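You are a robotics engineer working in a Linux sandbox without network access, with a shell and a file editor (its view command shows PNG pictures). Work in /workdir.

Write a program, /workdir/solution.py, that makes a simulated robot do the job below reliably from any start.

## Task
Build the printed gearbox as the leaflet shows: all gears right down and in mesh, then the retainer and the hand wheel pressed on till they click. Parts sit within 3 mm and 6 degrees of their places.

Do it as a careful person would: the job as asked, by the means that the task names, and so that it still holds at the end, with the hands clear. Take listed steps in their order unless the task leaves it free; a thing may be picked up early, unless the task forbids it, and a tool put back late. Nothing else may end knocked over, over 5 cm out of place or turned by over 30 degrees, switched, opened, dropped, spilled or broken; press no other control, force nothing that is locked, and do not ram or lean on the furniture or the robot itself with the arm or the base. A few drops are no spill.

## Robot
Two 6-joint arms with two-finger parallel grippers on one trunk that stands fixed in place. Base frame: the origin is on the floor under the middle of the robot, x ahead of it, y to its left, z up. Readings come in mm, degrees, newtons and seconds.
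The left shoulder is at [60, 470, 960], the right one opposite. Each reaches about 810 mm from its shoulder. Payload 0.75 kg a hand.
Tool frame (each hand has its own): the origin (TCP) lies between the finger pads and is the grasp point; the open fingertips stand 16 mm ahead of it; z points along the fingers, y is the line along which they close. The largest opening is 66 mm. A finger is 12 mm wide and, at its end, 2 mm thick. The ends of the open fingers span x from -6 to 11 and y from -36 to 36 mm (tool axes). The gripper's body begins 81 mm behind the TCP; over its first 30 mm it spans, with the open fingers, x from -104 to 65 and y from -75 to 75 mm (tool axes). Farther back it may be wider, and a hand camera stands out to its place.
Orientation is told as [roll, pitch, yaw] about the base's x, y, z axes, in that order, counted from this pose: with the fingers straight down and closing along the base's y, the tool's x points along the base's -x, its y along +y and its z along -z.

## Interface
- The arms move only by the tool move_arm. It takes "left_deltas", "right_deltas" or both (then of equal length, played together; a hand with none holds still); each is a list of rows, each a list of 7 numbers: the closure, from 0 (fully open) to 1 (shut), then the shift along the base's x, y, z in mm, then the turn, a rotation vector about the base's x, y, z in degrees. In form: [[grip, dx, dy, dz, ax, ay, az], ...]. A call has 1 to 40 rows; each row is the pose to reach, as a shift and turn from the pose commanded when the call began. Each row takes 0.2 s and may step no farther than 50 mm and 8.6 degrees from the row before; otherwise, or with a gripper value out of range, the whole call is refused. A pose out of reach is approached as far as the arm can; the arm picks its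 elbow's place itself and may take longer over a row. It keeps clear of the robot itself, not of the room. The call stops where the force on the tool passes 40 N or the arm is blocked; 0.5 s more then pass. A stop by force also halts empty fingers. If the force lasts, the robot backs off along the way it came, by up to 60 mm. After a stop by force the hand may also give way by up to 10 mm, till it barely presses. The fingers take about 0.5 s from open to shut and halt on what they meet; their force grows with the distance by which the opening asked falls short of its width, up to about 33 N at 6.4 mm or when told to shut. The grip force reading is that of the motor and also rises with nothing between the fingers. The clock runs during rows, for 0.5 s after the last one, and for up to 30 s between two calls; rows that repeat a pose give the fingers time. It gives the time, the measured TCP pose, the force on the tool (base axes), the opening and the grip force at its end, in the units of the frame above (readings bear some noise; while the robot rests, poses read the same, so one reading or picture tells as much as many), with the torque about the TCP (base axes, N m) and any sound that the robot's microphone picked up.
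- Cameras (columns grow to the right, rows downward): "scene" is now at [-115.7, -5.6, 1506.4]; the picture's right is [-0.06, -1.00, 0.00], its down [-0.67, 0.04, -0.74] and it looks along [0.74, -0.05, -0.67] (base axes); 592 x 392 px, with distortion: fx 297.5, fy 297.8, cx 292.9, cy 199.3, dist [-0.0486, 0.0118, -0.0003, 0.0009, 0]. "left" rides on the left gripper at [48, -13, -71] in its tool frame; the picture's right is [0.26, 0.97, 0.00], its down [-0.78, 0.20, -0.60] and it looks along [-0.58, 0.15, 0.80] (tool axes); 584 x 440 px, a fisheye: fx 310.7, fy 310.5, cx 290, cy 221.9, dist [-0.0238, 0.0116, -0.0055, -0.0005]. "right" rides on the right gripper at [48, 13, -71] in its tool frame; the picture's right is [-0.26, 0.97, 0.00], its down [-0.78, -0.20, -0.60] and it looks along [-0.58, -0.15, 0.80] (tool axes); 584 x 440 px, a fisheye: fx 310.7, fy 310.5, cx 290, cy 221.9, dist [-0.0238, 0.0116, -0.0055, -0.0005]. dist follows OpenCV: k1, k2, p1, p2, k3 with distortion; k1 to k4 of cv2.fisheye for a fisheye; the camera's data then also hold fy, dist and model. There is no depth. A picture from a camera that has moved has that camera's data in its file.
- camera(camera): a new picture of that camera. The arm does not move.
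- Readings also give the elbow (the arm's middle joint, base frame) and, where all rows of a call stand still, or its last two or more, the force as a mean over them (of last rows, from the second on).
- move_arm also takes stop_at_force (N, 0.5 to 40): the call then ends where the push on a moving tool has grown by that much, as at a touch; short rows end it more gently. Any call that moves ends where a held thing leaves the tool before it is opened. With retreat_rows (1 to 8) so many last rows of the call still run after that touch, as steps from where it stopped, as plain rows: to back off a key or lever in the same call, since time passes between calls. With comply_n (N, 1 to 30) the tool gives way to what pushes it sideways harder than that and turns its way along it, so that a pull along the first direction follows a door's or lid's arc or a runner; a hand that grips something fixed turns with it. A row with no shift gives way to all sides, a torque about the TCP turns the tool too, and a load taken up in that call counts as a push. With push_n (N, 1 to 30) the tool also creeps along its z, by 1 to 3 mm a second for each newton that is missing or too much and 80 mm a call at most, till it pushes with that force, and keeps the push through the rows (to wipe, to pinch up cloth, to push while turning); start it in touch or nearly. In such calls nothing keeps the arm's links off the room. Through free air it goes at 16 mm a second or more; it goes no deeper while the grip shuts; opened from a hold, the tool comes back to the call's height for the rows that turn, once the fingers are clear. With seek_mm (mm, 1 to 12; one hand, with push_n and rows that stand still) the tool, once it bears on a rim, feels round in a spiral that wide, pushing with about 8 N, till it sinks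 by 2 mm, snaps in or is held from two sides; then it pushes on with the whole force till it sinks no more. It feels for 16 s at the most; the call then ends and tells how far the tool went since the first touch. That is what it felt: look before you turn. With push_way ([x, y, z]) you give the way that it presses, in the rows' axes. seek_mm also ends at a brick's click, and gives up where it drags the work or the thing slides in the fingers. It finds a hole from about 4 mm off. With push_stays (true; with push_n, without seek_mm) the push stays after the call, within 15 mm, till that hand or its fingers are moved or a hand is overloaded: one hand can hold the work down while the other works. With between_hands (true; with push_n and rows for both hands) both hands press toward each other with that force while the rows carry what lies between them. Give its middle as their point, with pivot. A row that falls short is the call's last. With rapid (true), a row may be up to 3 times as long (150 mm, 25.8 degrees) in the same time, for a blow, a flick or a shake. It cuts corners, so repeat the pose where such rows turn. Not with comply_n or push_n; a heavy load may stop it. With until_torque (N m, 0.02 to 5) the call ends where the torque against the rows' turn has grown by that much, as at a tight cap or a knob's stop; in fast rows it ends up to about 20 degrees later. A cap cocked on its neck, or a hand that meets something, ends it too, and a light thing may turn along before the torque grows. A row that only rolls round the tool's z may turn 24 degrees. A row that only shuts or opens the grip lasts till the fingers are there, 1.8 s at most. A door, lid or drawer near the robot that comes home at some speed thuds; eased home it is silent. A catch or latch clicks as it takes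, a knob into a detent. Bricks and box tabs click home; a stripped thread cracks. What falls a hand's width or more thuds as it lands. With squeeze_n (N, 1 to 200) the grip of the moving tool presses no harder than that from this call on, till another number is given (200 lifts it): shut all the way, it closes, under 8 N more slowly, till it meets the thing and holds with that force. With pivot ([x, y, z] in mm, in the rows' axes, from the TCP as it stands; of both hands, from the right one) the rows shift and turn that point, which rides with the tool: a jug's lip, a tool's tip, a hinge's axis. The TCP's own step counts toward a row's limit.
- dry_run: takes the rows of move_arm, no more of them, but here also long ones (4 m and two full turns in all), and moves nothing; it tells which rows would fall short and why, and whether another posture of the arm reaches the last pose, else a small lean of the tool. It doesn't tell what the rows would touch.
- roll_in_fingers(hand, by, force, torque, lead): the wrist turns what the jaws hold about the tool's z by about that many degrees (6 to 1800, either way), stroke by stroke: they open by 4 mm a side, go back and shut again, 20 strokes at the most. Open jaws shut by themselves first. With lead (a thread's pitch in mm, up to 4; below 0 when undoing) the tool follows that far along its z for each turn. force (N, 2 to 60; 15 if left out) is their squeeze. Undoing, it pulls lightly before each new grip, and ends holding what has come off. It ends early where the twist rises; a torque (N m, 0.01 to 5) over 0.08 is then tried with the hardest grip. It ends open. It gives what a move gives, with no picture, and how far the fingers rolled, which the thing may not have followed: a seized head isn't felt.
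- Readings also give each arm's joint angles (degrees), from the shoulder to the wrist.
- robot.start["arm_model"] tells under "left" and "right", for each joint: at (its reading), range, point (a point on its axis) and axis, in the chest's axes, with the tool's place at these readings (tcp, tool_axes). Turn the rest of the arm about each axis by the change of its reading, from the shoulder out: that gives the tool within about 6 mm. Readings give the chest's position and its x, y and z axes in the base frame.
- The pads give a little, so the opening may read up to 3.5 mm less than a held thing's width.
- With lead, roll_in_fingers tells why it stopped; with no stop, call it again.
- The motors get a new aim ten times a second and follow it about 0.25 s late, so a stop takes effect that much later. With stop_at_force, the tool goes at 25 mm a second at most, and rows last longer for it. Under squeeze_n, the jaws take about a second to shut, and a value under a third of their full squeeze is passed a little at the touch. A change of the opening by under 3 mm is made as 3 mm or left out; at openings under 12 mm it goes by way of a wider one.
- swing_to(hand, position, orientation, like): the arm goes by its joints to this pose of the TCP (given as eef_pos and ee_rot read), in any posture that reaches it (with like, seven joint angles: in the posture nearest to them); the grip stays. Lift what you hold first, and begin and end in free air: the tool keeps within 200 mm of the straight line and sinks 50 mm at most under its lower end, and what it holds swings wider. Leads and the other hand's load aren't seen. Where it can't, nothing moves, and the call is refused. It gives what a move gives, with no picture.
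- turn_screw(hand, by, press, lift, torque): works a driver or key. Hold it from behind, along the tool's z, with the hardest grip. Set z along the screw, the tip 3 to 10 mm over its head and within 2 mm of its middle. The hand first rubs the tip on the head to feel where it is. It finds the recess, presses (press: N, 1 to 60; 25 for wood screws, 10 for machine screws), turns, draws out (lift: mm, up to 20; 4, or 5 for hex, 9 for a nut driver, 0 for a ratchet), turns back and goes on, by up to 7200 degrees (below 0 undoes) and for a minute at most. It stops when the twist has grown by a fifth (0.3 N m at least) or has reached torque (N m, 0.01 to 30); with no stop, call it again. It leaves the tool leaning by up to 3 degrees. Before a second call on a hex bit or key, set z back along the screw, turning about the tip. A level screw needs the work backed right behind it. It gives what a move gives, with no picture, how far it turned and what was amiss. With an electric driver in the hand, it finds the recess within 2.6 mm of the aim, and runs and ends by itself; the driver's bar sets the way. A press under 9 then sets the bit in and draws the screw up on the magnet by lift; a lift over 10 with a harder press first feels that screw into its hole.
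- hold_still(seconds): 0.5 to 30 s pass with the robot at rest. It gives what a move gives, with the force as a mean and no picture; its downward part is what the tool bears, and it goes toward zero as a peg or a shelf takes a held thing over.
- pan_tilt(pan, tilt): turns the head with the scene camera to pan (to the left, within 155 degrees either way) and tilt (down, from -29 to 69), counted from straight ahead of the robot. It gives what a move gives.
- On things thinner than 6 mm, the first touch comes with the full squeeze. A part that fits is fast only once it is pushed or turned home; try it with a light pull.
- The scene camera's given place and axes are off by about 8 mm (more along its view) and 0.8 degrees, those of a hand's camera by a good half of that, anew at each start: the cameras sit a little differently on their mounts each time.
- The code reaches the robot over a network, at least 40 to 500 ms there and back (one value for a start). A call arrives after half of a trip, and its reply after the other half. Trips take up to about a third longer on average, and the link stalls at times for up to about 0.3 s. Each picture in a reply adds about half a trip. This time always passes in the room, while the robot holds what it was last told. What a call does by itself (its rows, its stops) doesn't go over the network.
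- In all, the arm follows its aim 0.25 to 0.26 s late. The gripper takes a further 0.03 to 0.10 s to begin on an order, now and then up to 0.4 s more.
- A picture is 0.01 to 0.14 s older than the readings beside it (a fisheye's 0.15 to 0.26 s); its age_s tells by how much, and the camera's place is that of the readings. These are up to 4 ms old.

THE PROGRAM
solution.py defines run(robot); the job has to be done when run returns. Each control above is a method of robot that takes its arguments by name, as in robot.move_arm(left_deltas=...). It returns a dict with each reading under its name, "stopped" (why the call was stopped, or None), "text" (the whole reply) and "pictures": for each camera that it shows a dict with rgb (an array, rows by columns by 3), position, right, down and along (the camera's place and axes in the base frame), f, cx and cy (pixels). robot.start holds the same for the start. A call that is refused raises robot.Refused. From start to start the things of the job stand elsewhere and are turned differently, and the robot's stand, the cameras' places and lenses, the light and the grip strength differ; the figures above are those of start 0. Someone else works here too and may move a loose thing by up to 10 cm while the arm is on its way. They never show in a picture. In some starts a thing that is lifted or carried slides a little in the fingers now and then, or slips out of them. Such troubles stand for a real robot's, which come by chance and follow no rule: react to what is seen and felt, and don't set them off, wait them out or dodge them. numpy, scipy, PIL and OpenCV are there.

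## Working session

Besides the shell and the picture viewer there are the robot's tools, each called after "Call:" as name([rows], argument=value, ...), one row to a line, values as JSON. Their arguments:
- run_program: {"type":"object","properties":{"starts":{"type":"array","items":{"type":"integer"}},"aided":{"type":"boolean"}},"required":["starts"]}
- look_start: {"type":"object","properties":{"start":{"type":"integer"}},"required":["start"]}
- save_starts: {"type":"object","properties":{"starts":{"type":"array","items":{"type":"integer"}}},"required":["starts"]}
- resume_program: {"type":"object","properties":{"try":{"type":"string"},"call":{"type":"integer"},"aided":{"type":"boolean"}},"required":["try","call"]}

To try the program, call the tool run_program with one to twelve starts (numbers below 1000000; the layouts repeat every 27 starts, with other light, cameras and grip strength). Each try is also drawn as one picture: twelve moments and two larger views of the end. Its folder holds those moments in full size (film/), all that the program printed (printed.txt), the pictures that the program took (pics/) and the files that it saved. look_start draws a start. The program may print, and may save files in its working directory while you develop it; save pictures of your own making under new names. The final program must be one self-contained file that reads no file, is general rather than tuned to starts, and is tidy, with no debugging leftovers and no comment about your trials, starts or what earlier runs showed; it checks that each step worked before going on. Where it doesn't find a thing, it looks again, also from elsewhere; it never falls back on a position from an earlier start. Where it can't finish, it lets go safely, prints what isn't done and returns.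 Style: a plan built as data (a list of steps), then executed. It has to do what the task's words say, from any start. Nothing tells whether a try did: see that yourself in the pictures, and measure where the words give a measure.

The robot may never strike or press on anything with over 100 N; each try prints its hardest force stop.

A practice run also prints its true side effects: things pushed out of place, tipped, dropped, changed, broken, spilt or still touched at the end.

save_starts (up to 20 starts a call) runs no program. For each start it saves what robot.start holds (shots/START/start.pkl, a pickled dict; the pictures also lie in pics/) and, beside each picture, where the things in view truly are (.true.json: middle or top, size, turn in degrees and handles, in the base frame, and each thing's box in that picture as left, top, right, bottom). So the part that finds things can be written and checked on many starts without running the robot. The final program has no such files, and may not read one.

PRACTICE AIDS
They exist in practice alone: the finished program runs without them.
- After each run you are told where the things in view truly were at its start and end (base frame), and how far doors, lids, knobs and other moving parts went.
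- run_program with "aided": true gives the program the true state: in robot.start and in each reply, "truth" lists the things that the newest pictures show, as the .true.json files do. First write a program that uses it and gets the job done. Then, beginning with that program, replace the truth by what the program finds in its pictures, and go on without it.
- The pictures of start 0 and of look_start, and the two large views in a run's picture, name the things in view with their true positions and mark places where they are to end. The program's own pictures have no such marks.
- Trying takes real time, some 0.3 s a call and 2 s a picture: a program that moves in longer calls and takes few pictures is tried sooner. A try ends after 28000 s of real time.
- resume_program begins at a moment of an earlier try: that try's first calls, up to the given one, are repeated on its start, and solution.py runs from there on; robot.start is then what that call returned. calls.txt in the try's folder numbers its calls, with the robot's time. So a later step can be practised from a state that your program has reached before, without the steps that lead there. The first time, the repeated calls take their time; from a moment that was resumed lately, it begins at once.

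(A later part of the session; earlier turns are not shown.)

View /workdir/v/m.png

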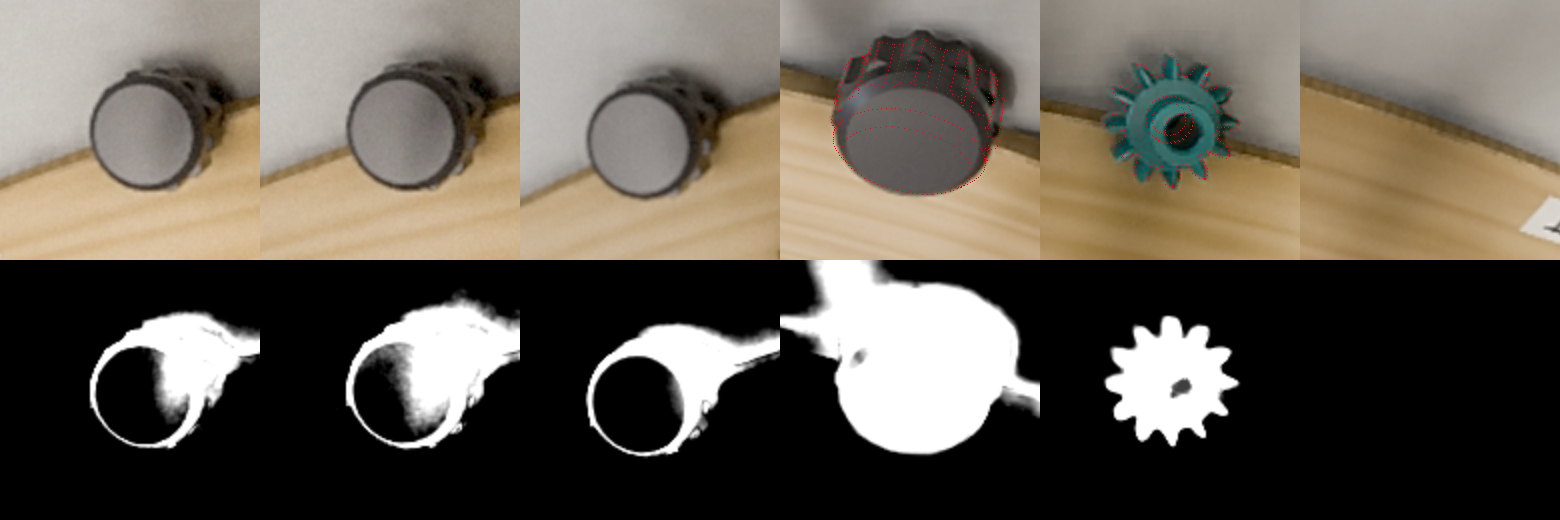

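```bash
cd /workdir && ls && wc -l src/*.py && cat mk.sh && cat src/e_find.py
```

```text
dev
mk.sh
pics
runs
shots
solution.py
src
start0
tr.sh
v
   85 src/a_geom.py
  110 src/b_shape.py
   61 src/c_kit.py
  158 src/d_view.py
  116 src/e_find.py
  308 src/f_arm.py
  392 src/g_bench.py
  575 src/h_job.py
 1805 total
#!/bin/sh
cd /workdir; cat src/[a-z]_*.py > dev/lib.py; cp dev/lib.py solution.py
[ "$1" = final ] && exit
cat dev/trace.py >> solution.py
echo "_RESUME = '${1:+/workdir/runs/$1}'; _COUNT = ${2:-99}; _PATCH = '''$3'''" >> solution.py
# ---------------------------------------------------------------- finding parts


def ramp(value, low, high):
    return np.clip((value - low) / (high - low), 0, 1)


def white_of(view):
    """The colour of the picture's light grey things."""
    pixels = view.smooth[::4, ::4].reshape(-1, 3)
    pixels = pixels[pixels.min(1) > 0.68 * pixels.max(1)]
    pixels = pixels[pixels.mean(1) >= min(90, np.median(pixels.mean(1)))]
    return np.median(pixels, axis=0)


def colour_maps(view, white):
    """For each colour of the kit, how much each pixel looks like it, from 0 to 1."""
    r, g, b = np.moveaxis(view.smooth / white + 0.03, 2, 0)
    top = np.maximum(np.maximum(r, g), b)
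    warmth = (r - b) / top
    plain = ramp(top - np.minimum(np.minimum(r, g), b), 0.30 * top + 0.01, 0.17 * top)
    teal = ramp((g - r) / top, 0.15, 0.35) * ramp(top, 0.05, 0.1)
    near_teal = cv2.dilate(ramp(cv2.blur(teal, (3, 3)), 0.4, 0.8), cv2.getStructuringElement(cv2.MORPH_ELLIPSE, (19, 19)))
    return {
        "teal": np.maximum(teal, near_teal * ramp(top, 0.16, 0.11) * ramp(r / top, 1.05, 0.85)),
        "orange": ramp(g / r, 0.68, 0.58) * ramp(warmth, 0.45, 0.6) * ramp(top, 0.1, 0.2),
        "yellow": ramp((g - b) / top, 0.34, 0.48) * ramp(g / r, 0.56, 0.66) * ramp(g / r, 1.15, 1.0) * ramp(top, 0.1, 0.2),
        "black": np.maximum(ramp(top, 0.33, 0.22), plain * ramp(top, 0.62, 0.5)) * ramp((g - r) / top, 0.3, 0.15) * (1 - near_teal),
        "white": plain * ramp(top, 0.35, 0.55),
        "grey": plain * ramp(top, 0.25, 0.4),
    }


def attitudes(shape, tilts=(0,), way=None):
    """Rotations of a shape that tilt it by these angles toward one bearing, or toward any."""
    spins = np.arange(0, shape.period, 7.5) if shape.period > 30 else [0]
    result = []
    for tilt in tilts:
        ways = np.linspace(0, 360, int(20 * np.sin(np.radians(tilt)) + 1.5), endpoint=False) if way is None else [way]
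        result += [turn(*direction(own + 90) * tilt) @ turn(z=spin) for own in ways for spin in spins]
    return result


def match_outline(view, likeness, shape, centre, rotations, search):
    """The rotations with the place near the centre where the shape best covers its colour, best first."""
    eye = view.pose[:3, 3]
    far = np.linalg.norm(centre - eye)
    axes = swing(UP, centre - eye)
    scale, own, spare = 1.6, int(shape.radius / 1.6 * 1.25) + 4, int(search / 1.6)
    grid = np.arange(-own - spare, own + spare + 1) * scale
    patch = view.sample(likeness, view.pixel(centre + grid[None, :, None] * axes[:, 0] + grid[:, None, None] * axes[:, 1]))
    found = []
    for rot in rotations:
        local = (shape.skin - shape.middle) @ (rot.T @ axes)
        cells = np.clip(np.rint(local[:, :2] * far / (far + local[:, 2:]) / scale).astype(int), -own, own) + own
        inside = np.zeros((2 * own + 1, 2 * own + 1), np.float32)
        inside[cells[:, 1], cells[:, 0]] = 1
        inside = cv2.morphologyEx(inside, cv2.MORPH_CLOSE, np.ones((2, 2)), anchor=(0, 0))[:-1, :-1]
        inside = np.pad(inside, ((1, 0), (1, 0)))
        halo = cv2.dilate(inside, np.ones((7, 7))) - inside
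        _, score, _, best = cv2.minMaxLoc(cv2.matchTemplate(patch, inside / inside.sum() - halo / halo.sum(), cv2.TM_CCORR))
        found.append((score, rot, centre + axes[:, :2] @ (np.array(best) - spare) * scale))
    return sorted(found, key=lambda entry: -entry[0])


def colour_peaks(view, likeness, shape, level, near, within):
    """Places within reach of a point where a patch of the part's size stands out in its colour."""
    scale = 3.0
    grid = np.arange(-within - shape.radius, within + shape.radius, scale)
    points = np.stack(np.broadcast_arrays(near[0] + grid[None], near[1] + grid[:, None], level + shape.middle[2] / 2), -1)
    seen_from_above = view.sample(likeness, view.pixel(points))
    best = np.zeros_like(seen_from_above)
    for rot in attitudes(shape):
        own = int(shape.radius / scale) + 5
        cells = np.rint((shape.skin @ rot.T)[:, :2] / scale).astype(int) + own
        inside = np.zeros((2 * own + 1, 2 * own + 1), np.float32)
        inside[cells[:, 1], cells[:, 0]] = 1
        halo = cv2.dilate(inside, np.ones((9, 9))) - cv2.dilate(inside, np.ones((3, 3)))
        best = np.maximum(best, cv2.filter2D(seen_from_above, -1, inside / inside.sum() - halo / halo.sum()))
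    peaks = (best == cv2.dilate(best, np.ones((13, 13)))) & (best > 0.25) & (np.linalg.norm(points[..., :2] - near[:2], axis=-1) < within)
    return points[peaks][np.argsort(-best[peaks])]


def resting(view, shape, rot, middle, floor):
    """The pose, along the camera's ray through the part's middle, at which it rests on a floor of this height."""
    eye, lowest = view.pose[:3, 3], ((shape.corners - shape.middle) @ rot.T)[:, 2].min()
    middle = eye + (middle - eye) * (floor - lowest - eye[2]) / min(middle[2] - eye[2], -1.0)
    return frame(rot, middle - rot @ shape.middle)


def identify(view, likeness, shape, centre, lies, others=()):
    """The pose near the centre that explains the picture best, with its score from 0 to 1 and its handicap.

    Each way to lie is the height of a floor, a list of rotations and a handicap for being unusual.
    """
    best = None, 0.0, 0.0
    reaches = np.maximum(np.array([2.5, 2, 1.5, 1, 0, 0]) * view.focal[0] / np.linalg.norm(centre - view.pose[:3, 3]), 1.2)
    for floor, rotations, handicap in lies:
        if best[1] > 0.88 - handicap:
            continue
        outlines = match_outline(view, likeness, shape, apply(resting(view, shape, rotations[0], centre, floor), shape.middle), rotations, 18)
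        tried = []
        for covered, rot, middle in outlines:
            if covered < max(0.3, outlines[0][0] - 0.1, best[1] + handicap - 0.2) or len(tried) == 3:
                break
            if any(np.abs(rot - other).max() < 0.15 for other in tried):
                continue
            tried.append(rot)
            for spin in np.arange(3) * shape.period / 3 if shape.period <= 30 else [0]:
                body = Body(shape, spun(resting(view, shape, rot, middle, floor), spin), (6, 6, 6, *[1 if rot[2, 2] > 0.995 else 7] * 2, 8))
                fit(view, [body, *others], None, reaches)
                covered = match_outline(view, likeness, shape, apply(body.pose, shape.middle), [body.pose[:3, :3]], 2)[0][0]
                best = max(best, (body, (body.match + 0.5 * covered) / 1.2 + 0.03 - handicap, handicap), key=lambda entry: entry[1])
    return best
```

```bash
cd /workdir && cat src/a_geom.py src/b_shape.py src/c_kit.py src/d_view.py
```

```text
import contextlib
import functools
import itertools
import re
from dataclasses import dataclass

import cv2
import numpy as np
from scipy.optimize import least_squares
from scipy.spatial import ConvexHull, cKDTree
from scipy.spatial.transform import Rotation

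# ---------------------------------------------------------------- geometry (mm, degrees)

UP = np.array([0.0, 0.0, 1.0])


def unit(v):
    return v / (np.linalg.norm(v, axis=-1, keepdims=True) + 1e-12)


def wrap(angle, period=360.0):
    return (angle + period / 2) % period - period / 2


def turn(x=0.0, y=0.0, z=0.0):
    """The rotation matrix of a rotation vector."""
    return cv2.Rodrigues(np.radians([x, y, z]))[0]


def turn_vector(rot):
    return Rotation.from_matrix(rot).as_rotvec(degrees=True)


def frame(rot=None, at=(0.0, 0.0, 0.0)):
    pose = np.eye(4)
    if rot is not None:
        pose[:3, :3] = rot
    pose[:3, 3] = at
    return pose


def inverse(pose):
    return np.linalg.inv(pose)


def apply(pose, points):
    return points @ pose[:3, :3].T + pose[:3, 3]


def shifted(pose, by):
    return frame(at=by) @ pose


def spun(pose, angle):
    """The pose turned about its own z."""
    return pose @ frame(turn(z=angle))


def twist(step):
    """The pose of a shift and a rotation vector."""
    return frame(turn(*step[3:]), step[:3])


def untwist(pose):
    return np.r_[pose[:3, 3], turn_vector(pose[:3, :3])]


def bearing(v):
    return np.degrees(np.arctan2(v[1], v[0]))


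def direction(angle):
    return np.array([np.cos(np.radians(angle)), np.sin(np.radians(angle)), 0.0])


def angle_between(a, b):
    return np.degrees(np.arccos(np.clip(unit(a) @ unit(b), -1, 1)))


def swing(a, b):
    """The least rotation that takes direction a to b."""
    return turn(*unit(np.cross(a, b)) * angle_between(a, b))


# ---------------------------------------------------------------- shapes


def lathe(*profile, x=0.0):
    """Corners of a convex round solid, from its (radius, height) pairs."""
    count = 72 if profile[0][0] > 30 else 36
    a = np.arange(count) * 2 * np.pi / count
    return np.vstack([np.c_[x + r * np.cos(a), r * np.sin(a), np.full(count, z)] for r, z in profile])


def rod(radius, low, high, x=0.0):
    return lathe((radius, low), (radius, high), x=x)


def block(xs, ys, zs):
    return np.array(list(itertools.product(xs, ys, zs)), float)


def mirrored(*corners):
    """Corners of a solid that is the same on both sides of y = 0."""
    corners = np.array(corners, float)
    return np.vstack([corners, corners * [1, -1, 1]])


def around(count, *solids):
    return [s @ turn(z=360 * k / count).T for k in range(count) for s in solids]


class Shape:
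    """Convex solids less convex holes: their edges to match in pictures, and voxels to cast rays at."""

    def __init__(self, solids, holes=(), added=(), period=360.0, spacing=1.0, cell=0.5):
        self.period, self.cell = period, cell
        hulls = [ConvexHull(s) for s in [*solids, *holes, *added]]
        self.planes = [np.unique(h.equations.round(6), axis=0) for h in hulls]
        self.boxes = [(h.min_bound - 0.01, h.max_bound + 0.01) for h in hulls]
        self.adds = [True] * len(solids) + [False] * len(holes) + [True] * len(added)
        corners = np.vstack(solids)
        self.low, self.high = corners.min(0), corners.max(0)
        self.middle = (self.low + self.high) / 2 * [period == 360, period == 360, 1]
        self.radius = np.linalg.norm(corners - self.middle, axis=1).max()
        self.corners = corners[ConvexHull(corners).vertices]
        self._fill_voxels()
        self._trace_edges(hulls, spacing)

    def contains(self, points):
        inside = np.zeros(len(points), bool)
        for planes, (low, high), add in zip(self.planes, self.boxes, self.adds):
            near = np.flatnonzero(((points >= low) & (points <= high)).all(1))
            for part in np.array_split(near, len(near) // 20000 + 1):
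                inside[part[(points[part] @ planes[:, :3].T + planes[:, 3]).max(1) < 0]] = add
        return inside

    def _fill_voxels(self):
        self.origin = self.low - 2 * self.cell
        self.voxels = np.zeros(np.ceil((self.high - self.origin) / self.cell).astype(int) + 2, bool)
        axes = [self.origin[i] + (np.arange(n) + 0.5) * self.cell for i, n in enumerate(self.voxels.shape)]
        for planes, (low, high), add in zip(self.planes, self.boxes, self.adds):
            spans = tuple(slice(*np.searchsorted(a, [lo, hi])) for a, lo, hi in zip(axes, low, high))
            x, y, z = np.meshgrid(*[a[s] for a, s in zip(axes, spans)], indexing="ij", sparse=True)
            inside = np.ones(self.voxels[spans].shape, bool)
            for a, b, c, d in planes:
                inside &= a * x + b * y + d < -c * z
            self.voxels[spans][inside] = add
        inner = self.voxels.copy()
        for axis, step in itertools.product(range(3), (1, -1)):
            inner &= np.roll(self.voxels, step, axis)
        skin = self.origin + (np.argwhere(self.voxels & ~inner) + 0.5) * self.cell
        self.skin = skin[np.unique((skin // (4 * self.cell)).astype(int), axis=0, return_index=True)[1]]
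        self.tree = cKDTree(self.skin)

    def _trace_edges(self, hulls, spacing):
        rows = []
        for hull in hulls:
            for face, (corners, others) in enumerate(zip(hull.simplices, hull.neighbors)):
                for k in np.flatnonzero(others > face):
                    n1, n2 = hull.equations[face, :3], hull.equations[others[k], :3]
                    if n1 @ n2 < 0.9999:
                        a, b = hull.points[np.delete(corners, k)]
                        count = max(1, round(np.linalg.norm(b - a) / spacing))
                        rows += [np.r_[a + (b - a) * (i + 0.5) / count, unit(b - a), n1, n2] for i in range(count)]
        point, along, n1, n2 = np.split(np.array(rows), 4, axis=1)
        a = (np.arange(16) + 0.5) * np.pi / 8
        ring = n1[:, None] * np.cos(a)[:, None] + np.cross(along, n1)[:, None] * np.sin(a)[:, None]
        free = ~self.contains((point[:, None] + 0.25 * ring).reshape(-1, 3)).reshape(-1, 16)
        open_count = free.sum(1)
        sharp = (n1 * n2).sum(1) < 0.85
        outward = unit((ring * free[..., None]).sum(1))
        crease = sharp & (open_count > 1) & (open_count < 15) & (open_count != 8)
        limb = ~sharp & (np.abs(open_count - 8) <= 1) & ((outward * n1).sum(1) > 0.8)
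        keep = crease | limb
        self.point, self.along, self.n1, self.n2 = point[keep], along[keep], n1[keep], n2[keep]
        self.outward, self.limb = outward[keep], limb[keep]

    def blocks(self, eye, rays, lengths):
        """Which rays from the eye meet the shape within their length (all in the shape's frame)."""
        with np.errstate(divide="ignore", invalid="ignore"):
            t1, t2 = (self.low - eye) / rays, (self.high - eye) / rays
        enter = np.maximum(np.minimum(t1, t2).max(1), 0)
        leave = np.minimum(np.maximum(t1, t2).min(1), lengths)
        through = np.flatnonzero(leave > enter)
        hit = np.zeros(len(rays), bool)
        if len(through):
            span = (leave - enter)[through]
            t = enter[through, None] + span[:, None] * np.linspace(0, 1, int(span.max() / (2.4 * self.cell)) + 3)
            cell = [((eye[i] - self.origin[i] + rays[through, i, None] * t) / self.cell).astype(int) for i in range(3)]
            hit[through] = self.voxels[tuple(cell)].any(1)
        return hit


# ---------------------------------------------------------------- the kit

PLATE, PIN_CIRCLE, PIN_TOP, STUB_TOP, SHAFT_TOP = 9.7, 30.0, 42.1, 25.0, 58.1
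SEAT, GEAR_TOP = 10.0, 14.0
BOARD_SIZE = np.array([250.0, 540.0, 10.0])


@dataclass(eq=False)
class Kind:
    """A kind of part. Its own heights count from its underside, seat and entry from that of the base."""

    name: str
    colour: str
    shape: Shape
    count: int = 1
    width: float = 0.0  # between the pads that hold it
    grips: tuple = ()  # the height that the fingertips stay above, and how far level fingers reach past its middle; the best first
    grip_radius: float = 0.0  # from its axis to the middle of the grip
    seat: float = SEAT  # its height when it is home
    entry: float = 0.0  # its height where, on the way down, it meets what it has to fit
    play: float = 0.0  # degrees out of mesh that its pointed teeth put right
    gearing: float = 0.0  # how far it turns for each degree of the sun gear
    clicks: bool = False
    rests: tuple = (180,)  # the tilts, besides upright, at which it can lie on a level floor


def gear():
    outline = [(11.5, 1.96), (15.2, 1.61), (17.1, 0.6)]
    tooth = mirrored(*[(x, y, z) for x, y in outline for z in (2, GEAR_TOP - 2.4)], (11.5, 0, GEAR_TOP), (16.6, 0, GEAR_TOP))
    return [rod(6, 0, 2), rod(12.07, 2, GEAR_TOP), *around(12, tooth)]


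def pin(top, x=0.0):
    return lathe((3.9, PLATE), (3.9, top - 1), (2.9, top), x=x)


RING_TOOTH = mirrored(*[(x, y, z) for x, y in ((47.9, 1.8), (43.0, 0.9)) for z in (2, 12)], *[(x, 0, z) for x in (47.9, 43.0) for z in (0, 14)])
WHEEL_RIB = mirrored(*[(x, y, z) for x, y in ((14.7, 2.94), (16.92, 1.07)) for z in (0, 11.25)])
RETAINER_ARM = [block((8, 54), (-6, 6), (10.2, 15.4)), rod(9.1, 9.8, 15.5, x=PIN_CIRCLE), block((48.5, 54), (-4.8, 4.8), (0, 10.2))]

BOARD = Shape([block(*np.outer(BOARD_SIZE, (-0.5, 0.5))[:2], (-BOARD_SIZE[2], 0))], spacing=6, cell=2)
BASE = Kind("base", "grey", Shape(
    [rod(40, 0, 3.7), lathe((62, 3.7), (62, PLATE - 1), (61, PLATE)), pin(STUB_TOP), *around(3, pin(PIN_TOP, PIN_CIRCLE))], period=120, spacing=1.5))
SUN = Kind("sun gear", "yellow", Shape(
    [*gear(), rod(7.5, GEAR_TOP, 16), lathe((5.9, 16), (5.9, SHAFT_TOP - 1), (4.9, SHAFT_TOP))], period=30),
    width=11.8, grips=((40, 9), (39, 4), (27, 6)), entry=STUB_TOP - 0.5, gearing=1, rests=(104,))
PLANET = Kind("planet gear", "teal", Shape(
    [*gear(), rod(7.85, GEAR_TOP, 23.9)], [rod(4.22, 0, 23.9)], period=30),
    count=3, width=15.6, grips=((16.5, 3),), entry=PIN_TOP - 0.3, play=6, gearing=-1, rests=(90, 127, 180))
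RING = Kind("ring gear", "orange", Shape(
    [rod(53.65, 0, 14)], [rod(47.7, 0, 14)], around(36, RING_TOOTH), period=10, spacing=2),
    width=11, grips=((3.5, 5),), grip_radius=48.3, entry=SEAT + GEAR_TOP - 1, gearing=-1 / 3, rests=())
RETAINER = Kind("retainer", "white", Shape(
    [rod(13, 9.5, 24.8), *around(3, *RETAINER_ARM)], [rod(6.35, 0, 24.8), *around(3, rod(4.2, 0, 15.5, x=PIN_CIRCLE))], period=120, spacing=1.5),
    width=26, grips=((17.2, 5),), seat=25, entry=SEAT + SHAFT_TOP - 9.8, clicks=True, rests=(163, 180))
WHEEL = Kind("hand wheel", "black", Shape(
    [lathe((15.25, 0), (15.25, 16.4), (12.8, 18.85)), *around(12, WHEEL_RIB)], period=30),
    width=33, grips=((4, 8), (7.5, 5)), seat=56.5, entry=SEAT + SHAFT_TOP, clicks=True, rests=(90, 180))
KINDS = [SUN, PLANET, RING, RETAINER, WHEEL]


# ---------------------------------------------------------------- pictures


class View:
    """A picture, its lens and the pose of its camera."""

    def __init__(self, picture, pose=None):
        self.rgb = np.asarray(picture["rgb"])[..., :3].astype(np.float32)
        self.focal = np.array([picture["f"], picture.get("fy", picture["f"])])
        self.centre = np.array([picture["cx"], picture["cy"]])
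        self.dist = np.array(picture.get("dist", np.zeros(5)), float)
        self.fisheye = picture.get("model") == "fisheye"
        axes = np.array([picture[k] for k in ("right", "down", "along")], float).T
        self.pose = frame(Rotation.from_matrix(axes).as_matrix(), picture["position"]) if pose is None else pose
        self.size = np.array(self.rgb.shape[1::-1])
        self.smooth = cv2.GaussianBlur(self.rgb, (0, 0), 0.6)
        self.fingers, self.white = [], None

    def _bend(self, t):
        k, t2 = self.dist, t * t
        return 1 + t2 * (k[0] + t2 * (k[1] + t2 * (k[2] + t2 * k[3]) if self.fisheye else k[1] + t2 * k[4]))

    def project(self, local):
        """Pixels of points in the camera's frame."""
        r = np.hypot(local[..., 0], local[..., 1]) + 1e-9
        t = np.arctan2(r, local[..., 2]) if self.fisheye else r / np.maximum(local[..., 2], 1e-6)
        t = np.minimum(t, 1.5)
        return local[..., :2] * (t * self._bend(t) / r)[..., None] * self.focal + self.centre

    def pixel(self, points):
        return self.project(apply(inverse(self.pose), points))

    def ray(self, pixels):
        """Directions, in the base frame, of the rays through these pixels."""
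        m = (np.asarray(pixels, float) - self.centre) / self.focal
        t = r = np.linalg.norm(m, axis=-1, keepdims=True) + 1e-9
        for _ in range(8):
            t = r / self._bend(t)
        t = t if self.fisheye else np.arctan(t)
        return np.concatenate([m / r * np.sin(t), np.cos(t)], axis=-1) @ self.pose[:3, :3].T

    def on_level(self, pixels, height):
        rays = self.ray(pixels)
        return self.pose[:3, 3] + rays * (height - self.pose[2, 3]) / np.minimum(rays[..., 2:], -1e-3)

    def shows(self, pixels, border=3):
        inside = ((pixels > border) & (pixels < self.size - 1 - border)).all(-1)
        return inside & (np.linalg.norm((pixels - self.centre) / self.focal, axis=-1) < (1.0 if self.fisheye else 2))

    @staticmethod
    def sample(image, pixels):
        return cv2.remap(image, pixels.astype(np.float32), None, cv2.INTER_LINEAR, borderMode=cv2.BORDER_REPLICATE)

    def hidden(self, local, bodies):
        """Which of these points, in the camera's frame, lie behind one of the bodies."""
        result = np.zeros(len(local), bool)
        for body in bodies:
            into = inverse(body.local(self))
            rays = local[~result] @ into[:3, :3].T
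            lengths = np.linalg.norm(rays, axis=1)
            result[~result] = body.shape.blocks(into[:3, 3], rays / lengths[:, None], lengths - 1.0)
        return result


@dataclass(eq=False)
class Body:
    """A shape at a pose. With a doubt (shifts, turns along its own axes) its pose is open to fitting."""

    shape: Shape
    pose: np.ndarray
    doubt: tuple = None
    held: bool = False  # the pose is told in the camera's frame
    used: bool = True  # else it only hides what lies behind it
    match: float = 0.0  # the share of its edges in sight that the picture confirms
    seen: int = 0

    def local(self, view):
        return self.pose if self.held else inverse(view.pose) @ self.pose


def edges_in_sight(view, body, bodies, most=700):
    """Indices of the body's edge points that the camera can see."""
    shape, pose = body.shape, body.local(view)
    sight = shape.point - inverse(pose)[:3, 3]
    facing = (sight * shape.n1).sum(1) * (sight * shape.n2).sum(1)
    index = np.flatnonzero((~shape.limb | (facing < 0)) & (np.abs((unit(sight) * shape.along).sum(1)) < 0.95))
    index = index[view.shows(view.project(apply(pose, shape.point[index])))]
    index = index[:: len(index) // (2 * most) + 1]
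    lifted = apply(pose, shape.point[index] + 1.2 * shape.cell * shape.outward[index])
    return index[~view.hidden(lifted, [*view.fingers, *bodies])]


def edge_normals(view, pose, shape, index):
    points = apply(pose, shape.point[index])
    pixels = view.project(points)
    tangent = unit(view.project(points + 0.1 * shape.along[index] @ pose[:3, :3].T) - pixels)
    return points, pixels, tangent, tangent[:, ::-1] * [1, -1]


def nearest_edges(view, pixels, tangent, normal, reach):
    """How far along each normal the likeliest edge of the picture lies, and its strength from 0 to 1."""
    steps = np.arange(-np.ceil(2 * reach) - 2, np.ceil(2 * reach) + 2.5, 0.5)
    lines = pixels[:, None] + normal[:, None] * steps[:, None]
    colour = sum(view.sample(view.smooth, lines + k * tangent[:, None]) for k in (-1, 0, 1)) / 3
    change, mean = colour[:, 2:] - colour[:, :-2], colour[:, 1:-1] + 12
    level = np.sqrt(colour.mean((1, 2)) / 100 + 0.2)[:, None]
    shade = (change * unit(mean)).sum(2)
    tint = np.maximum((change**2).sum(2) - shade**2, 0)
    slope = np.sqrt(shade**2 + 4 * tint) / level
    left, mid, right = slope[:, :-2], slope[:, 1:-1], slope[:, 2:]
    strength = mid**2 / (mid**2 + 9.0**2)
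    merit = ((mid >= left) & (mid > right)) * strength * np.sqrt(np.sqrt(mid)) * np.exp(-0.5 * (steps[2:-2] / reach) ** 2)
    best = np.arange(len(pixels)), merit.argmax(1)
    between = 0.25 * (left - right)[best] / np.minimum((left - 2 * mid + right)[best], -1e-6)
    return steps[2:-2][best[1]] + np.clip(between, -0.25, 0.25), strength[best] * (merit[best] > 0)


def fit(view, bodies, doubt=None, reaches=(5, 4, 3, 2, 1.5, 1.5, 1.2, 1.2)):
    """Moves the doubtful bodies, and the camera if it has a doubt, till the bodies' edges match the picture."""
    used = [b for b in bodies if b.used]
    free = [(b, b.pose, np.array(b.doubt, float)) for b in used if b.doubt is not None]
    if doubt is not None:
        free.append((view, view.pose, np.array(doubt, float)))
    column = {id(thing): slice(6 * k, 6 * k + 6) for k, (thing, _, _) in enumerate(free)}
    for stage, reach in enumerate(reaches):
        if stage % 3 == 0:
            sight = {b: edges_in_sight(view, b, bodies) for b in used}
        rows, offsets, strengths = [], [], []
        for body, index in sight.items():
            body.seen, body.match = len(index), 0.0
            if not len(index):
                continue
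            pose = body.local(view)
            points, pixels, tangent, normal = edge_normals(view, pose, body.shape, index)
            offset, strength = nearest_edges(view, pixels, tangent, normal, reach)
            body.match = float(np.mean(strength * np.exp(-0.5 * (offset / 0.8) ** 2)))
            pull = np.stack([((view.project(points + 0.01 * e) - pixels) * normal).sum(1) * 100 for e in np.eye(3)], 1)
            row = np.zeros((len(index), 6 * len(free)))
            if id(body) in column:
                own = pull @ pose[:3, :3]
                row[:, column[id(body)]] = np.c_[own, np.radians(np.cross(body.shape.point[index], own))]
            if id(view) in column and not body.held:
                row[:, column[id(view)]] = -np.c_[pull, np.radians(np.cross(points, pull))]
            rows.append(row), offsets.append(offset), strengths.append(strength)
        if not rows or not free:
            return
        rows, offsets, strengths = np.vstack(rows), np.concatenate(offsets), np.concatenate(strengths)
        stiffness = np.concatenate([d**-2 for _, _, d in free])
        moved = np.concatenate([untwist(inverse(start) @ thing.pose) for thing, start, _ in free])
        step = np.zeros(len(moved))
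        for spread in (reach, 0.6 * reach, 0.4 * reach):
            weight = strengths / (1 + ((offsets - rows @ step) / spread) ** 2) ** 1.5 / max(1.5, reach) ** 2
            normal_matrix = rows.T @ (rows * weight[:, None]) + np.diag(stiffness)
            step = np.linalg.solve(normal_matrix, rows.T @ (weight * offsets) - stiffness * moved)
        for thing, _, _ in free:
            thing.pose = thing.pose @ twist(step[column[id(thing)]])
```

```bash
cd /workdir && cat src/f_arm.py
```

```text
# ---------------------------------------------------------------- arms

UPPER_ARM, FOREARM, HAND = np.array([59.6, 0.0, 300.0]), 300.0, 199.7
FLANGE = np.array([[0, 0, 1.0], [0, 1, 0], [-1, 0, 0]])
FINGERS_DOWN = np.diag([-1.0, 1, -1])
JOINT_LOW = np.array([-120, -60, 24, -150, 12, -160.0])
JOINT_HIGH = np.array([120, 68.5, 150, 150, 118, 160.0])
SAG = np.array([0, 2.28, 1.9, 11.7, 7.5, 0])  # degrees that a joint sinks for each kg m that it carries
DRAG = np.array([0, 1.48, 1.0, 0, 0, 0])  # degrees that friction holds it back for each kg m
STICK = np.array([0.09, 0.08, 0.08, 0.12, 0.13, 0.13])  # degrees that it does so without a load
STIFFNESS = np.array([4.0, 5.2, 3.3, 2.0, 2.4, 1.0])  # N m for each degree that an aim leads its joint
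WIDEST = 66.0
TRUNK_FRONT, TRUNK_TOP = 176.0, 900.0


class Trouble(Exception):
    """A step did not work out."""


def chain(q, shoulder):
    """The tool's pose at these joint angles, with each joint's axis and place."""
    links = [(2, q[0], 0), (1, q[1], UPPER_ARM), (1, q[2] - 90, [FOREARM, 0, 0]), (0, q[3], 0), (1, q[4], 0), (0, q[5], [HAND, 0, 0])]
    rot, at, axes, places = np.eye(3), shoulder, [], []
    for axis, angle, link in links:
        axes.append(rot[:, axis])
        places.append(at)
        rot = rot @ turn(*np.eye(3)[axis] * angle)
        at = at + rot @ (np.zeros(3) + link)
    return frame(rot @ FLANGE, at), np.array(axes), np.array(places)


def joints_for(poses, shoulder):
    """Joint angles that reach tool poses, with the elbow up and the wrist bent down."""
    x, y, z = np.moveaxis(poses[..., :3, 3] - HAND * poses[..., :3, 2] - shoulder, -1, 0)
    upper, far = np.linalg.norm(UPPER_ARM), np.sqrt(x * x + y * y + z * z)
    crank = np.arctan2(UPPER_ARM[0], UPPER_ARM[2])
    rise = np.arccos(np.clip((upper**2 + far**2 - FOREARM**2) / (2 * upper * far), -1, 1))
    bend = np.arccos(np.clip((upper**2 + FOREARM**2 - far**2) / (2 * upper * FOREARM), -1, 1))
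    waist, lift, elbow = np.arctan2(y, x), np.arccos(z / far) - rise - crank, np.pi - bend + crank
    forearm = Rotation.from_euler("ZY", np.stack([waist, lift + elbow - np.pi / 2], -1).reshape(-1, 2)).as_matrix()
    m = np.swapaxes(forearm.reshape(poses[..., :3, :3].shape), -1, -2) @ poses[..., :3, :3] @ FLANGE.T
    wrist = np.arctan2(m[..., 1, 0], -m[..., 2, 0]), np.arccos(np.clip(m[..., 0, 0], -1, 1)), np.arctan2(m[..., 0, 1], m[..., 0, 2])
    return np.degrees(np.stack([waist, lift, elbow, *wrist], -1))


def strain(q):
    """How awkward joint angles are: nothing in mid range, endless beyond the limits."""
    margin = np.minimum(q - JOINT_LOW, JOINT_HIGH - q)
    return np.where((margin > 0).all(-1), (np.maximum(1 - margin / 14, 0) ** 2).sum(-1) * 2, np.inf)


def jacobian(q, shoulder, point=None):
    """Shift of a point on the tool, and its turn, for one degree of each joint."""
    pose, axes, places = chain(q, shoulder)
    return np.c_[np.radians(np.cross(axes, (pose[:3, 3] if point is None else point) - places)), axes].T


def difference(to, start):
    return np.r_[to[:3, 3] - start[:3, 3], turn_vector(to[:3, :3] @ start[:3, :3].T)]


def leaning(heading, lean):
    """The tool's axes with the fingers leaning from straight down toward the heading."""
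    return turn(z=heading) @ turn(y=-lean) @ FINGERS_DOWN


class Motors:
    """One arm as its motors read it. Aims lead the joints by as much as weight and friction hold them back."""

    def __init__(self, robot, side):
        self.robot, self.side = robot, side
        self.shoulder = np.array(robot.start["chest position"]) + robot.start["arm_model"][side]["point"][1]
        self.signs = np.array([-1, 1, 1, -1, 1, -1]) if side == "left" else np.ones(6)
        self.clicked = False
        self.read(robot.start)
        self.aim, self.way = self.q.copy(), np.ones(6)
        self.bias = np.zeros((2, 6))  # what the lags have lately differed by, for joints going back and going on
        self.grip = float(np.clip(1 - self.opening / WIDEST, 0, 1))

    def read(self, reply):
        self.clicked |= bool(re.search(r"heard:.*(snap|click)", reply.get("text", "")))
        self.opening = reply[f"{self.side}_opening"]
        self.force = np.array(reply[f"{self.side}_wrist_force"], float)
        q = np.delete(reply[f"{self.side}_joint angles"], 2) * self.signs
        rot = Rotation.from_euler("xyz", reply[f"{self.side}_ee_rot"], degrees=True).as_matrix() @ FINGERS_DOWN
        miss = difference(frame(rot, reply[f"{self.side}_eef_pos"]), chain(q, self.shoulder)[0])
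        weight = np.array([0.3, 0.3, 0.3, 0.7, 0.7, 0.7])
        rows = jacobian(q, self.shoulder) * weight[:, None]
        self.q = q + np.linalg.solve(rows.T @ rows + np.eye(6), rows.T @ (miss * weight))

    def swing(self, q):
        """Goes by the joints, after which the commanded pose is known exactly."""
        pose = chain(q, self.shoulder)[0]
        angles = Rotation.from_matrix(pose[:3, :3] @ FINGERS_DOWN).as_euler("xyz", degrees=True)
        way = np.sign(q - self.q)
        self.read(self.robot.swing_to(hand=self.side, position=pose[:3, 3].tolist(), orientation=angles.tolist(),
                                      like=np.insert(q * self.signs, 2, 0).tolist()))
        self.aim, self.way = q.copy(), way

    def lag(self, q, way):
        """How far the aims lead joints that have moved this way (1, -1), or that carry no more than the arm (0)."""
        pose, axes, places = chain(q, self.shoulder)
        weights = ((0.3, places[2], 2), (0.3, places[4], 3), (0.6, pose[:3, 3] - 110 * pose[:3, 2], 6))
        load = sum(kg / 1000 * (np.cross(UP, at - places) * axes).sum(1) * (np.arange(6) < joints) for kg, at, joints in weights)
        return way * (STICK + DRAG * np.abs(load)) - SAG * load + self.bias[0] * (1 - way) / 2 + self.bias[1] * (1 + way) / 2

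    def send(self, aims, grips=None):
        """Moves through these joint aims; tells whether it got through."""
        aims = self._paced(aims)
        grips = np.full(len(aims), self.grip) if grips is None else np.clip(grips, 0, 1)
        for k in range(0, len(aims), 40):
            start = chain(self.aim, self.shoulder)[0]
            rows = [[float(v) for v in (g, *difference(chain(a, self.shoulder)[0], start))] for a, g in zip(aims[k : k + 40], grips[k:])]
            reply = self.robot.move_arm(**{f"{self.side}_deltas": rows})
            self.read(reply)
            self.aim, self.grip = np.array(aims[k : k + 40][-1]), rows[-1][0]
            if reply["stopped"] or "out of reach" in reply["text"]:
                self.relax()
                return False
        return True

    def _paced(self, aims):
        """Splits each step that is too long for one row."""
        paced, waiting = [self.aim], list(aims)[::-1]
        while waiting:
            gap = difference(chain(waiting[-1], self.shoulder)[0], chain(paced[-1], self.shoulder)[0])
            if np.linalg.norm(gap[:3]) < 46 and np.linalg.norm(gap[3:]) < 8:
                paced.append(waiting.pop())
            else:
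                waiting.append((paced[-1] + waiting[-1]) / 2)
        return paced[1:]

    def follow(self, path, speed=30.0, free=True):
        """Moves through a list of joint angles at this many mm a row, and comes to rest."""
        aims, last, lag = [], self.q, self.aim - self.q
        for number, goal in enumerate(path):
            step = goal - last
            gap = difference(chain(goal, self.shoulder)[0], chain(last, self.shoulder)[0])
            count = int(max(np.linalg.norm(gap[:3]) / speed, np.abs(step).max() / 7, np.linalg.norm(gap[3:]) / 5.5)) + 1
            shares = (np.arange(count) + 1) / count
            if number == len(path) - 1 and np.linalg.norm(gap[:3]) > 6:
                shares = np.r_[shares[:-1], 1 - 0.4 / count, 1 - 0.1 / count, 1]
            moves = np.abs(step) > 0.02
            self.way = np.where(moves, np.sign(step), self.way)
            lags = [np.where(moves, self.lag(last + step * share, self.way), lag) for share in shares]
            aims += [last + step * share + own for share, own in zip(shares, lags)]
            last, lag = goal, lags[-1]
        if not self.send(aims + aims[-1:] * 2):
            return False
        if free:
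            self.bias[(self.way > 0).astype(int), np.arange(6)] += np.clip(last - self.q, -0.5, 0.5) * (np.abs(step) > 1) * [0.1, 0.25, 0.1, 0.1, 0.1, 0.1]
        return True

    def relax(self):
        """Stops pressing on whatever the tool touches."""
        self.aim = self.q.copy()
        with contextlib.suppress(self.robot.Refused):
            self.swing(self.q + self.lag(self.q, 0))

    def bear(self, force, point):
        """Changes the aims so that the tool presses at the point with this much more force."""
        torque = np.degrees(jacobian(self.q, self.shoulder, point)[:3].T @ force) / 1000
        return self.send([self.aim + torque / STIFFNESS * share for share in (0.5, 1, 1, 1)])

    def seek(self, force, width):
        """Lets the held part feel its way into what lies under it, and go down as far as it will."""
        self.read(self.robot.move_arm(**{f"{self.side}_deltas": [[self.grip, 0, 0, 0, 0, 0, 0]] * 5},
                                      push_n=force, seek_mm=width, push_way=[0, 0, -1]))
        self.relax()

    def set_opening(self, width, rows=3):
        grips = np.linspace(1 - self.opening / WIDEST, 1 - width / WIDEST, rows + 1)[1:]
        return self.send([self.aim] * (rows + 2), np.r_[grips, grips[-1], grips[-1]])


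# ---------------------------------------------------------------- hands

TIP = np.array([3.6, 0.0, 16.3])  # the middle of the fingertips, in the tool's frame
FINGER_OUTLINE = np.array([[(16.1, 17.2, -20), (8.6, 2.1, 16.3)], [(8.6, 0.1, 16.3), (-1.3, 0.1, 16.3)], [(-1.3, 0.1, 16.3), (-13.9, 3.5, -20)]])
FINGER_SOLIDS = [
    np.array([(x, y, 16.3) for x in (8.6, -1.3) for y in (0, 2.1)] + [(x, y, -35) for x in (19.2, -19.2) for y in (3.5, 23.4)]),
    block((-22, 27), (4, 27), (-62, -35)),
]
FINGERS = [Shape([solid * [1, sign, 1] for solid in FINGER_SOLIDS], spacing=50) for sign in (1, -1)]
HAND_BODY = Shape([block((-25, 25), (-75, 75), (-111, -62)), block((-104, 25), (-45, 45), (-150, -100)), block((-35, 35), (-35, 35), (-235, -150)),
                   mirrored((25, 36, -64), (56, 36, -64), (68, 36, -82), (68, 36, -115), (25, 36, -115))], spacing=50, cell=2)


@functools.cache
def hand_cloud(opening):
    """Points on the hand, in the tool's frame, and the margin that each needs."""
    fingers = [f.skin[(f.skin[:, 2] > -25) | (np.arange(len(f.skin)) % 3 == 0)] + [0, sign * opening / 2, 0] for f, sign in zip(FINGERS, (1, -1))]
    points = np.vstack([*fingers, HAND_BODY.skin])
    return points, np.interp(points[:, 2], [-70, -20], [5, 0])


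def fit_mount(view, opening):
    """The camera's pose in the tool's frame, from the outline of the fingers, and how sharply that shows."""
    ends = np.vstack([(FINGER_OUTLINE + [0, opening / 2, 0]) * [1, sign, 1] for sign in (1, -1)])
    points = ends[:, :1] + (ends[:, 1:] - ends[:, :1]) * np.linspace(0.1, 0.9, 12)[:, None]
    pixels = view.pixel(points)
    tangent = unit(pixels[:, -1:] - pixels[:, :1]) + 0 * pixels
    normal = tangent[..., ::-1] * [1, -1]
    normal *= np.sign(((pixels - pixels.reshape(2, -1, 2).mean(1).repeat(3, 0)[:, None]) * normal).sum(-1, keepdims=True))
    shade = np.log(cv2.GaussianBlur(view.rgb.max(2), (0, 0), 1.2) + 8)
    shifts = block(*[np.arange(-15, 15.1, 1.0)] * 3)
    tried, step = view.pixel(points[:, ::3].reshape(-1, 3) - shifts[:, None]), 2.5 * normal[:, ::3].reshape(-1, 2)
    contrast = np.minimum(view.sample(shade, tried + step) - view.sample(shade, tried - step), 0.7).mean(1)
    points, tangent, normal = points.reshape(-1, 3), tangent.reshape(-1, 2), normal.reshape(-1, 2)

    def mount(x):
        return shifted(view.pose, x[:3]) @ frame(turn(*x[3:]))

    def project(x):
        return view.project(apply(inverse(mount(x)), points))

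    x = np.r_[shifts[contrast.argmax()], 0, 0, 0]
    for reach in (4, 2, 1.5):
        offset, strength = nearest_edges(view, project(x), tangent, normal, reach)
        target = project(x) + normal * offset[:, None]
        x = least_squares(lambda x: np.r_[((project(x) - target) * normal).sum(1) * strength / 0.3, x / [6, 6, 6, 0.5, 0.5, 0.5]], x, loss="soft_l1").x
    return mount(x), float(np.mean(strength * (np.abs(offset) < 0.8)))


class Hand(Motors):
    """An arm as it truly stands, with its camera and what it holds."""

    def __init__(self, robot, side):
        super().__init__(robot, side)
        self.outward = 1 if side == "left" else -1
        self.mount = inverse(chain(self.q, self.shoulder)[0]) @ View(robot.start["pictures"][side]).pose
        self.offsets = np.zeros(6)  # true joint angles less their readings
        self.drift = np.eye(4)  # what the last sight of the base added to that
        self.white = None
        self.part, self.hold = None, None  # the held part and its pose in the tool's frame

    def tool_at(self, q):
        return self.drift @ chain(q + self.offsets, self.shoulder)[0]

    @property
    def tool(self):
        return self.tool_at(self.q)

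    def solve(self, poses):
        return joints_for(inverse(self.drift) @ poses, self.shoulder) - self.offsets

    @property
    def holds(self):
        return self.part is not None and self.opening > self.part.kind.width - 5

    def fingers(self):
        poses = [inverse(self.mount) @ frame(at=[0, sign * self.opening / 2, 0]) for sign in (1, -1)]
        return [Body(shape, pose, held=True) for shape, pose in zip(FINGERS, poses)]

    def look(self):
        view = View(self.robot.camera(camera=self.side)["pictures"][self.side], self.tool @ self.mount)
        view.fingers = self.fingers()
        if self.white is None:
            self.white = white_of(view)
        view.white = self.white
        return view

    def aiming(self, point, far, heading, lean):
        """The tool pose from which the camera sees the point clear of the fingers, this far away."""
        rot = leaning(heading, lean)
        return frame(rot, point - rot @ (self.mount[:3, 3] + far * self.mount[:3, :3] @ unit(np.array([0, -0.36, 1]))))

    def move(self, pose, speed=12.0, free=True):
        """Goes straight to the pose."""
        start = self.tool
        gap = difference(pose, start)
        count = int(np.linalg.norm(gap[:3]) / 25) + 1
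        poses = np.array([frame(turn(*gap[3:] * share) @ start[:3, :3], start[:3, 3] + gap[:3] * share) for share in (np.arange(count) + 1) / count])
        path = self.solve(poses)
        if np.abs(np.diff(np.vstack([self.q, path]), axis=0)).max() > 60 or path[:, 2].min() < 16 or path[:, 4].min() < 4:
            raise Trouble(f"the {self.side} arm can't reach")
        return self.follow(list(path), speed, free)

    def lower(self, pose, step=2.5):
        """Goes down to the pose a little at a time; where something holds the tool up, it stops pressing and tells False."""
        depth = max(self.tool[2, 3] - pose[2, 3], 0)
        for left in np.linspace(depth, 0, int(depth / step) + 2)[1:]:
            if not self.move(shifted(pose, UP * left), 3, False) or self.force[2] > 4.5 or self.tool[2, 3] - pose[2, 3] - left > 5:
                self.relax()
                return False
        return True

    def nudge(self, pose, point, speed=4.0, free=True):
        """A short move that brings the point right, and spares the shoulder a change of direction."""
        gap = difference(pose, self.tool)
        if np.linalg.norm(gap[:3]) > 15 or np.linalg.norm(gap[3:]) > 4:
            return self.move(pose, 2 * speed, free)
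        gap[:3] = apply(pose @ inverse(self.tool), point) - point
        rows = jacobian(self.q + self.offsets, self.shoulder, apply(inverse(self.drift), point))

        def step(weight, effort):
            weighted = rows * np.array(weight)[:, None]
            return np.linalg.solve(weighted.T @ weighted + np.diag(effort), weighted.T @ (gap * weight))

        change = step([3, 3, 2, 2, 2, 2], [0.02] * 6)
        if change[1] * self.way[1] < 0:
            spared = step([3, 3, 0.6, 1.5, 1.5, 1], [0.02, 1e6, 0.02, 0.02, 0.02, 0.02])
            miss = rows @ spared - gap
            if np.abs(miss[:2]).max() < 0.25 and abs(miss[2]) < 1.2 and np.abs(miss[3:]).max() < 0.7:
                change = spared
        return self.follow([self.q + change], speed, free)
```

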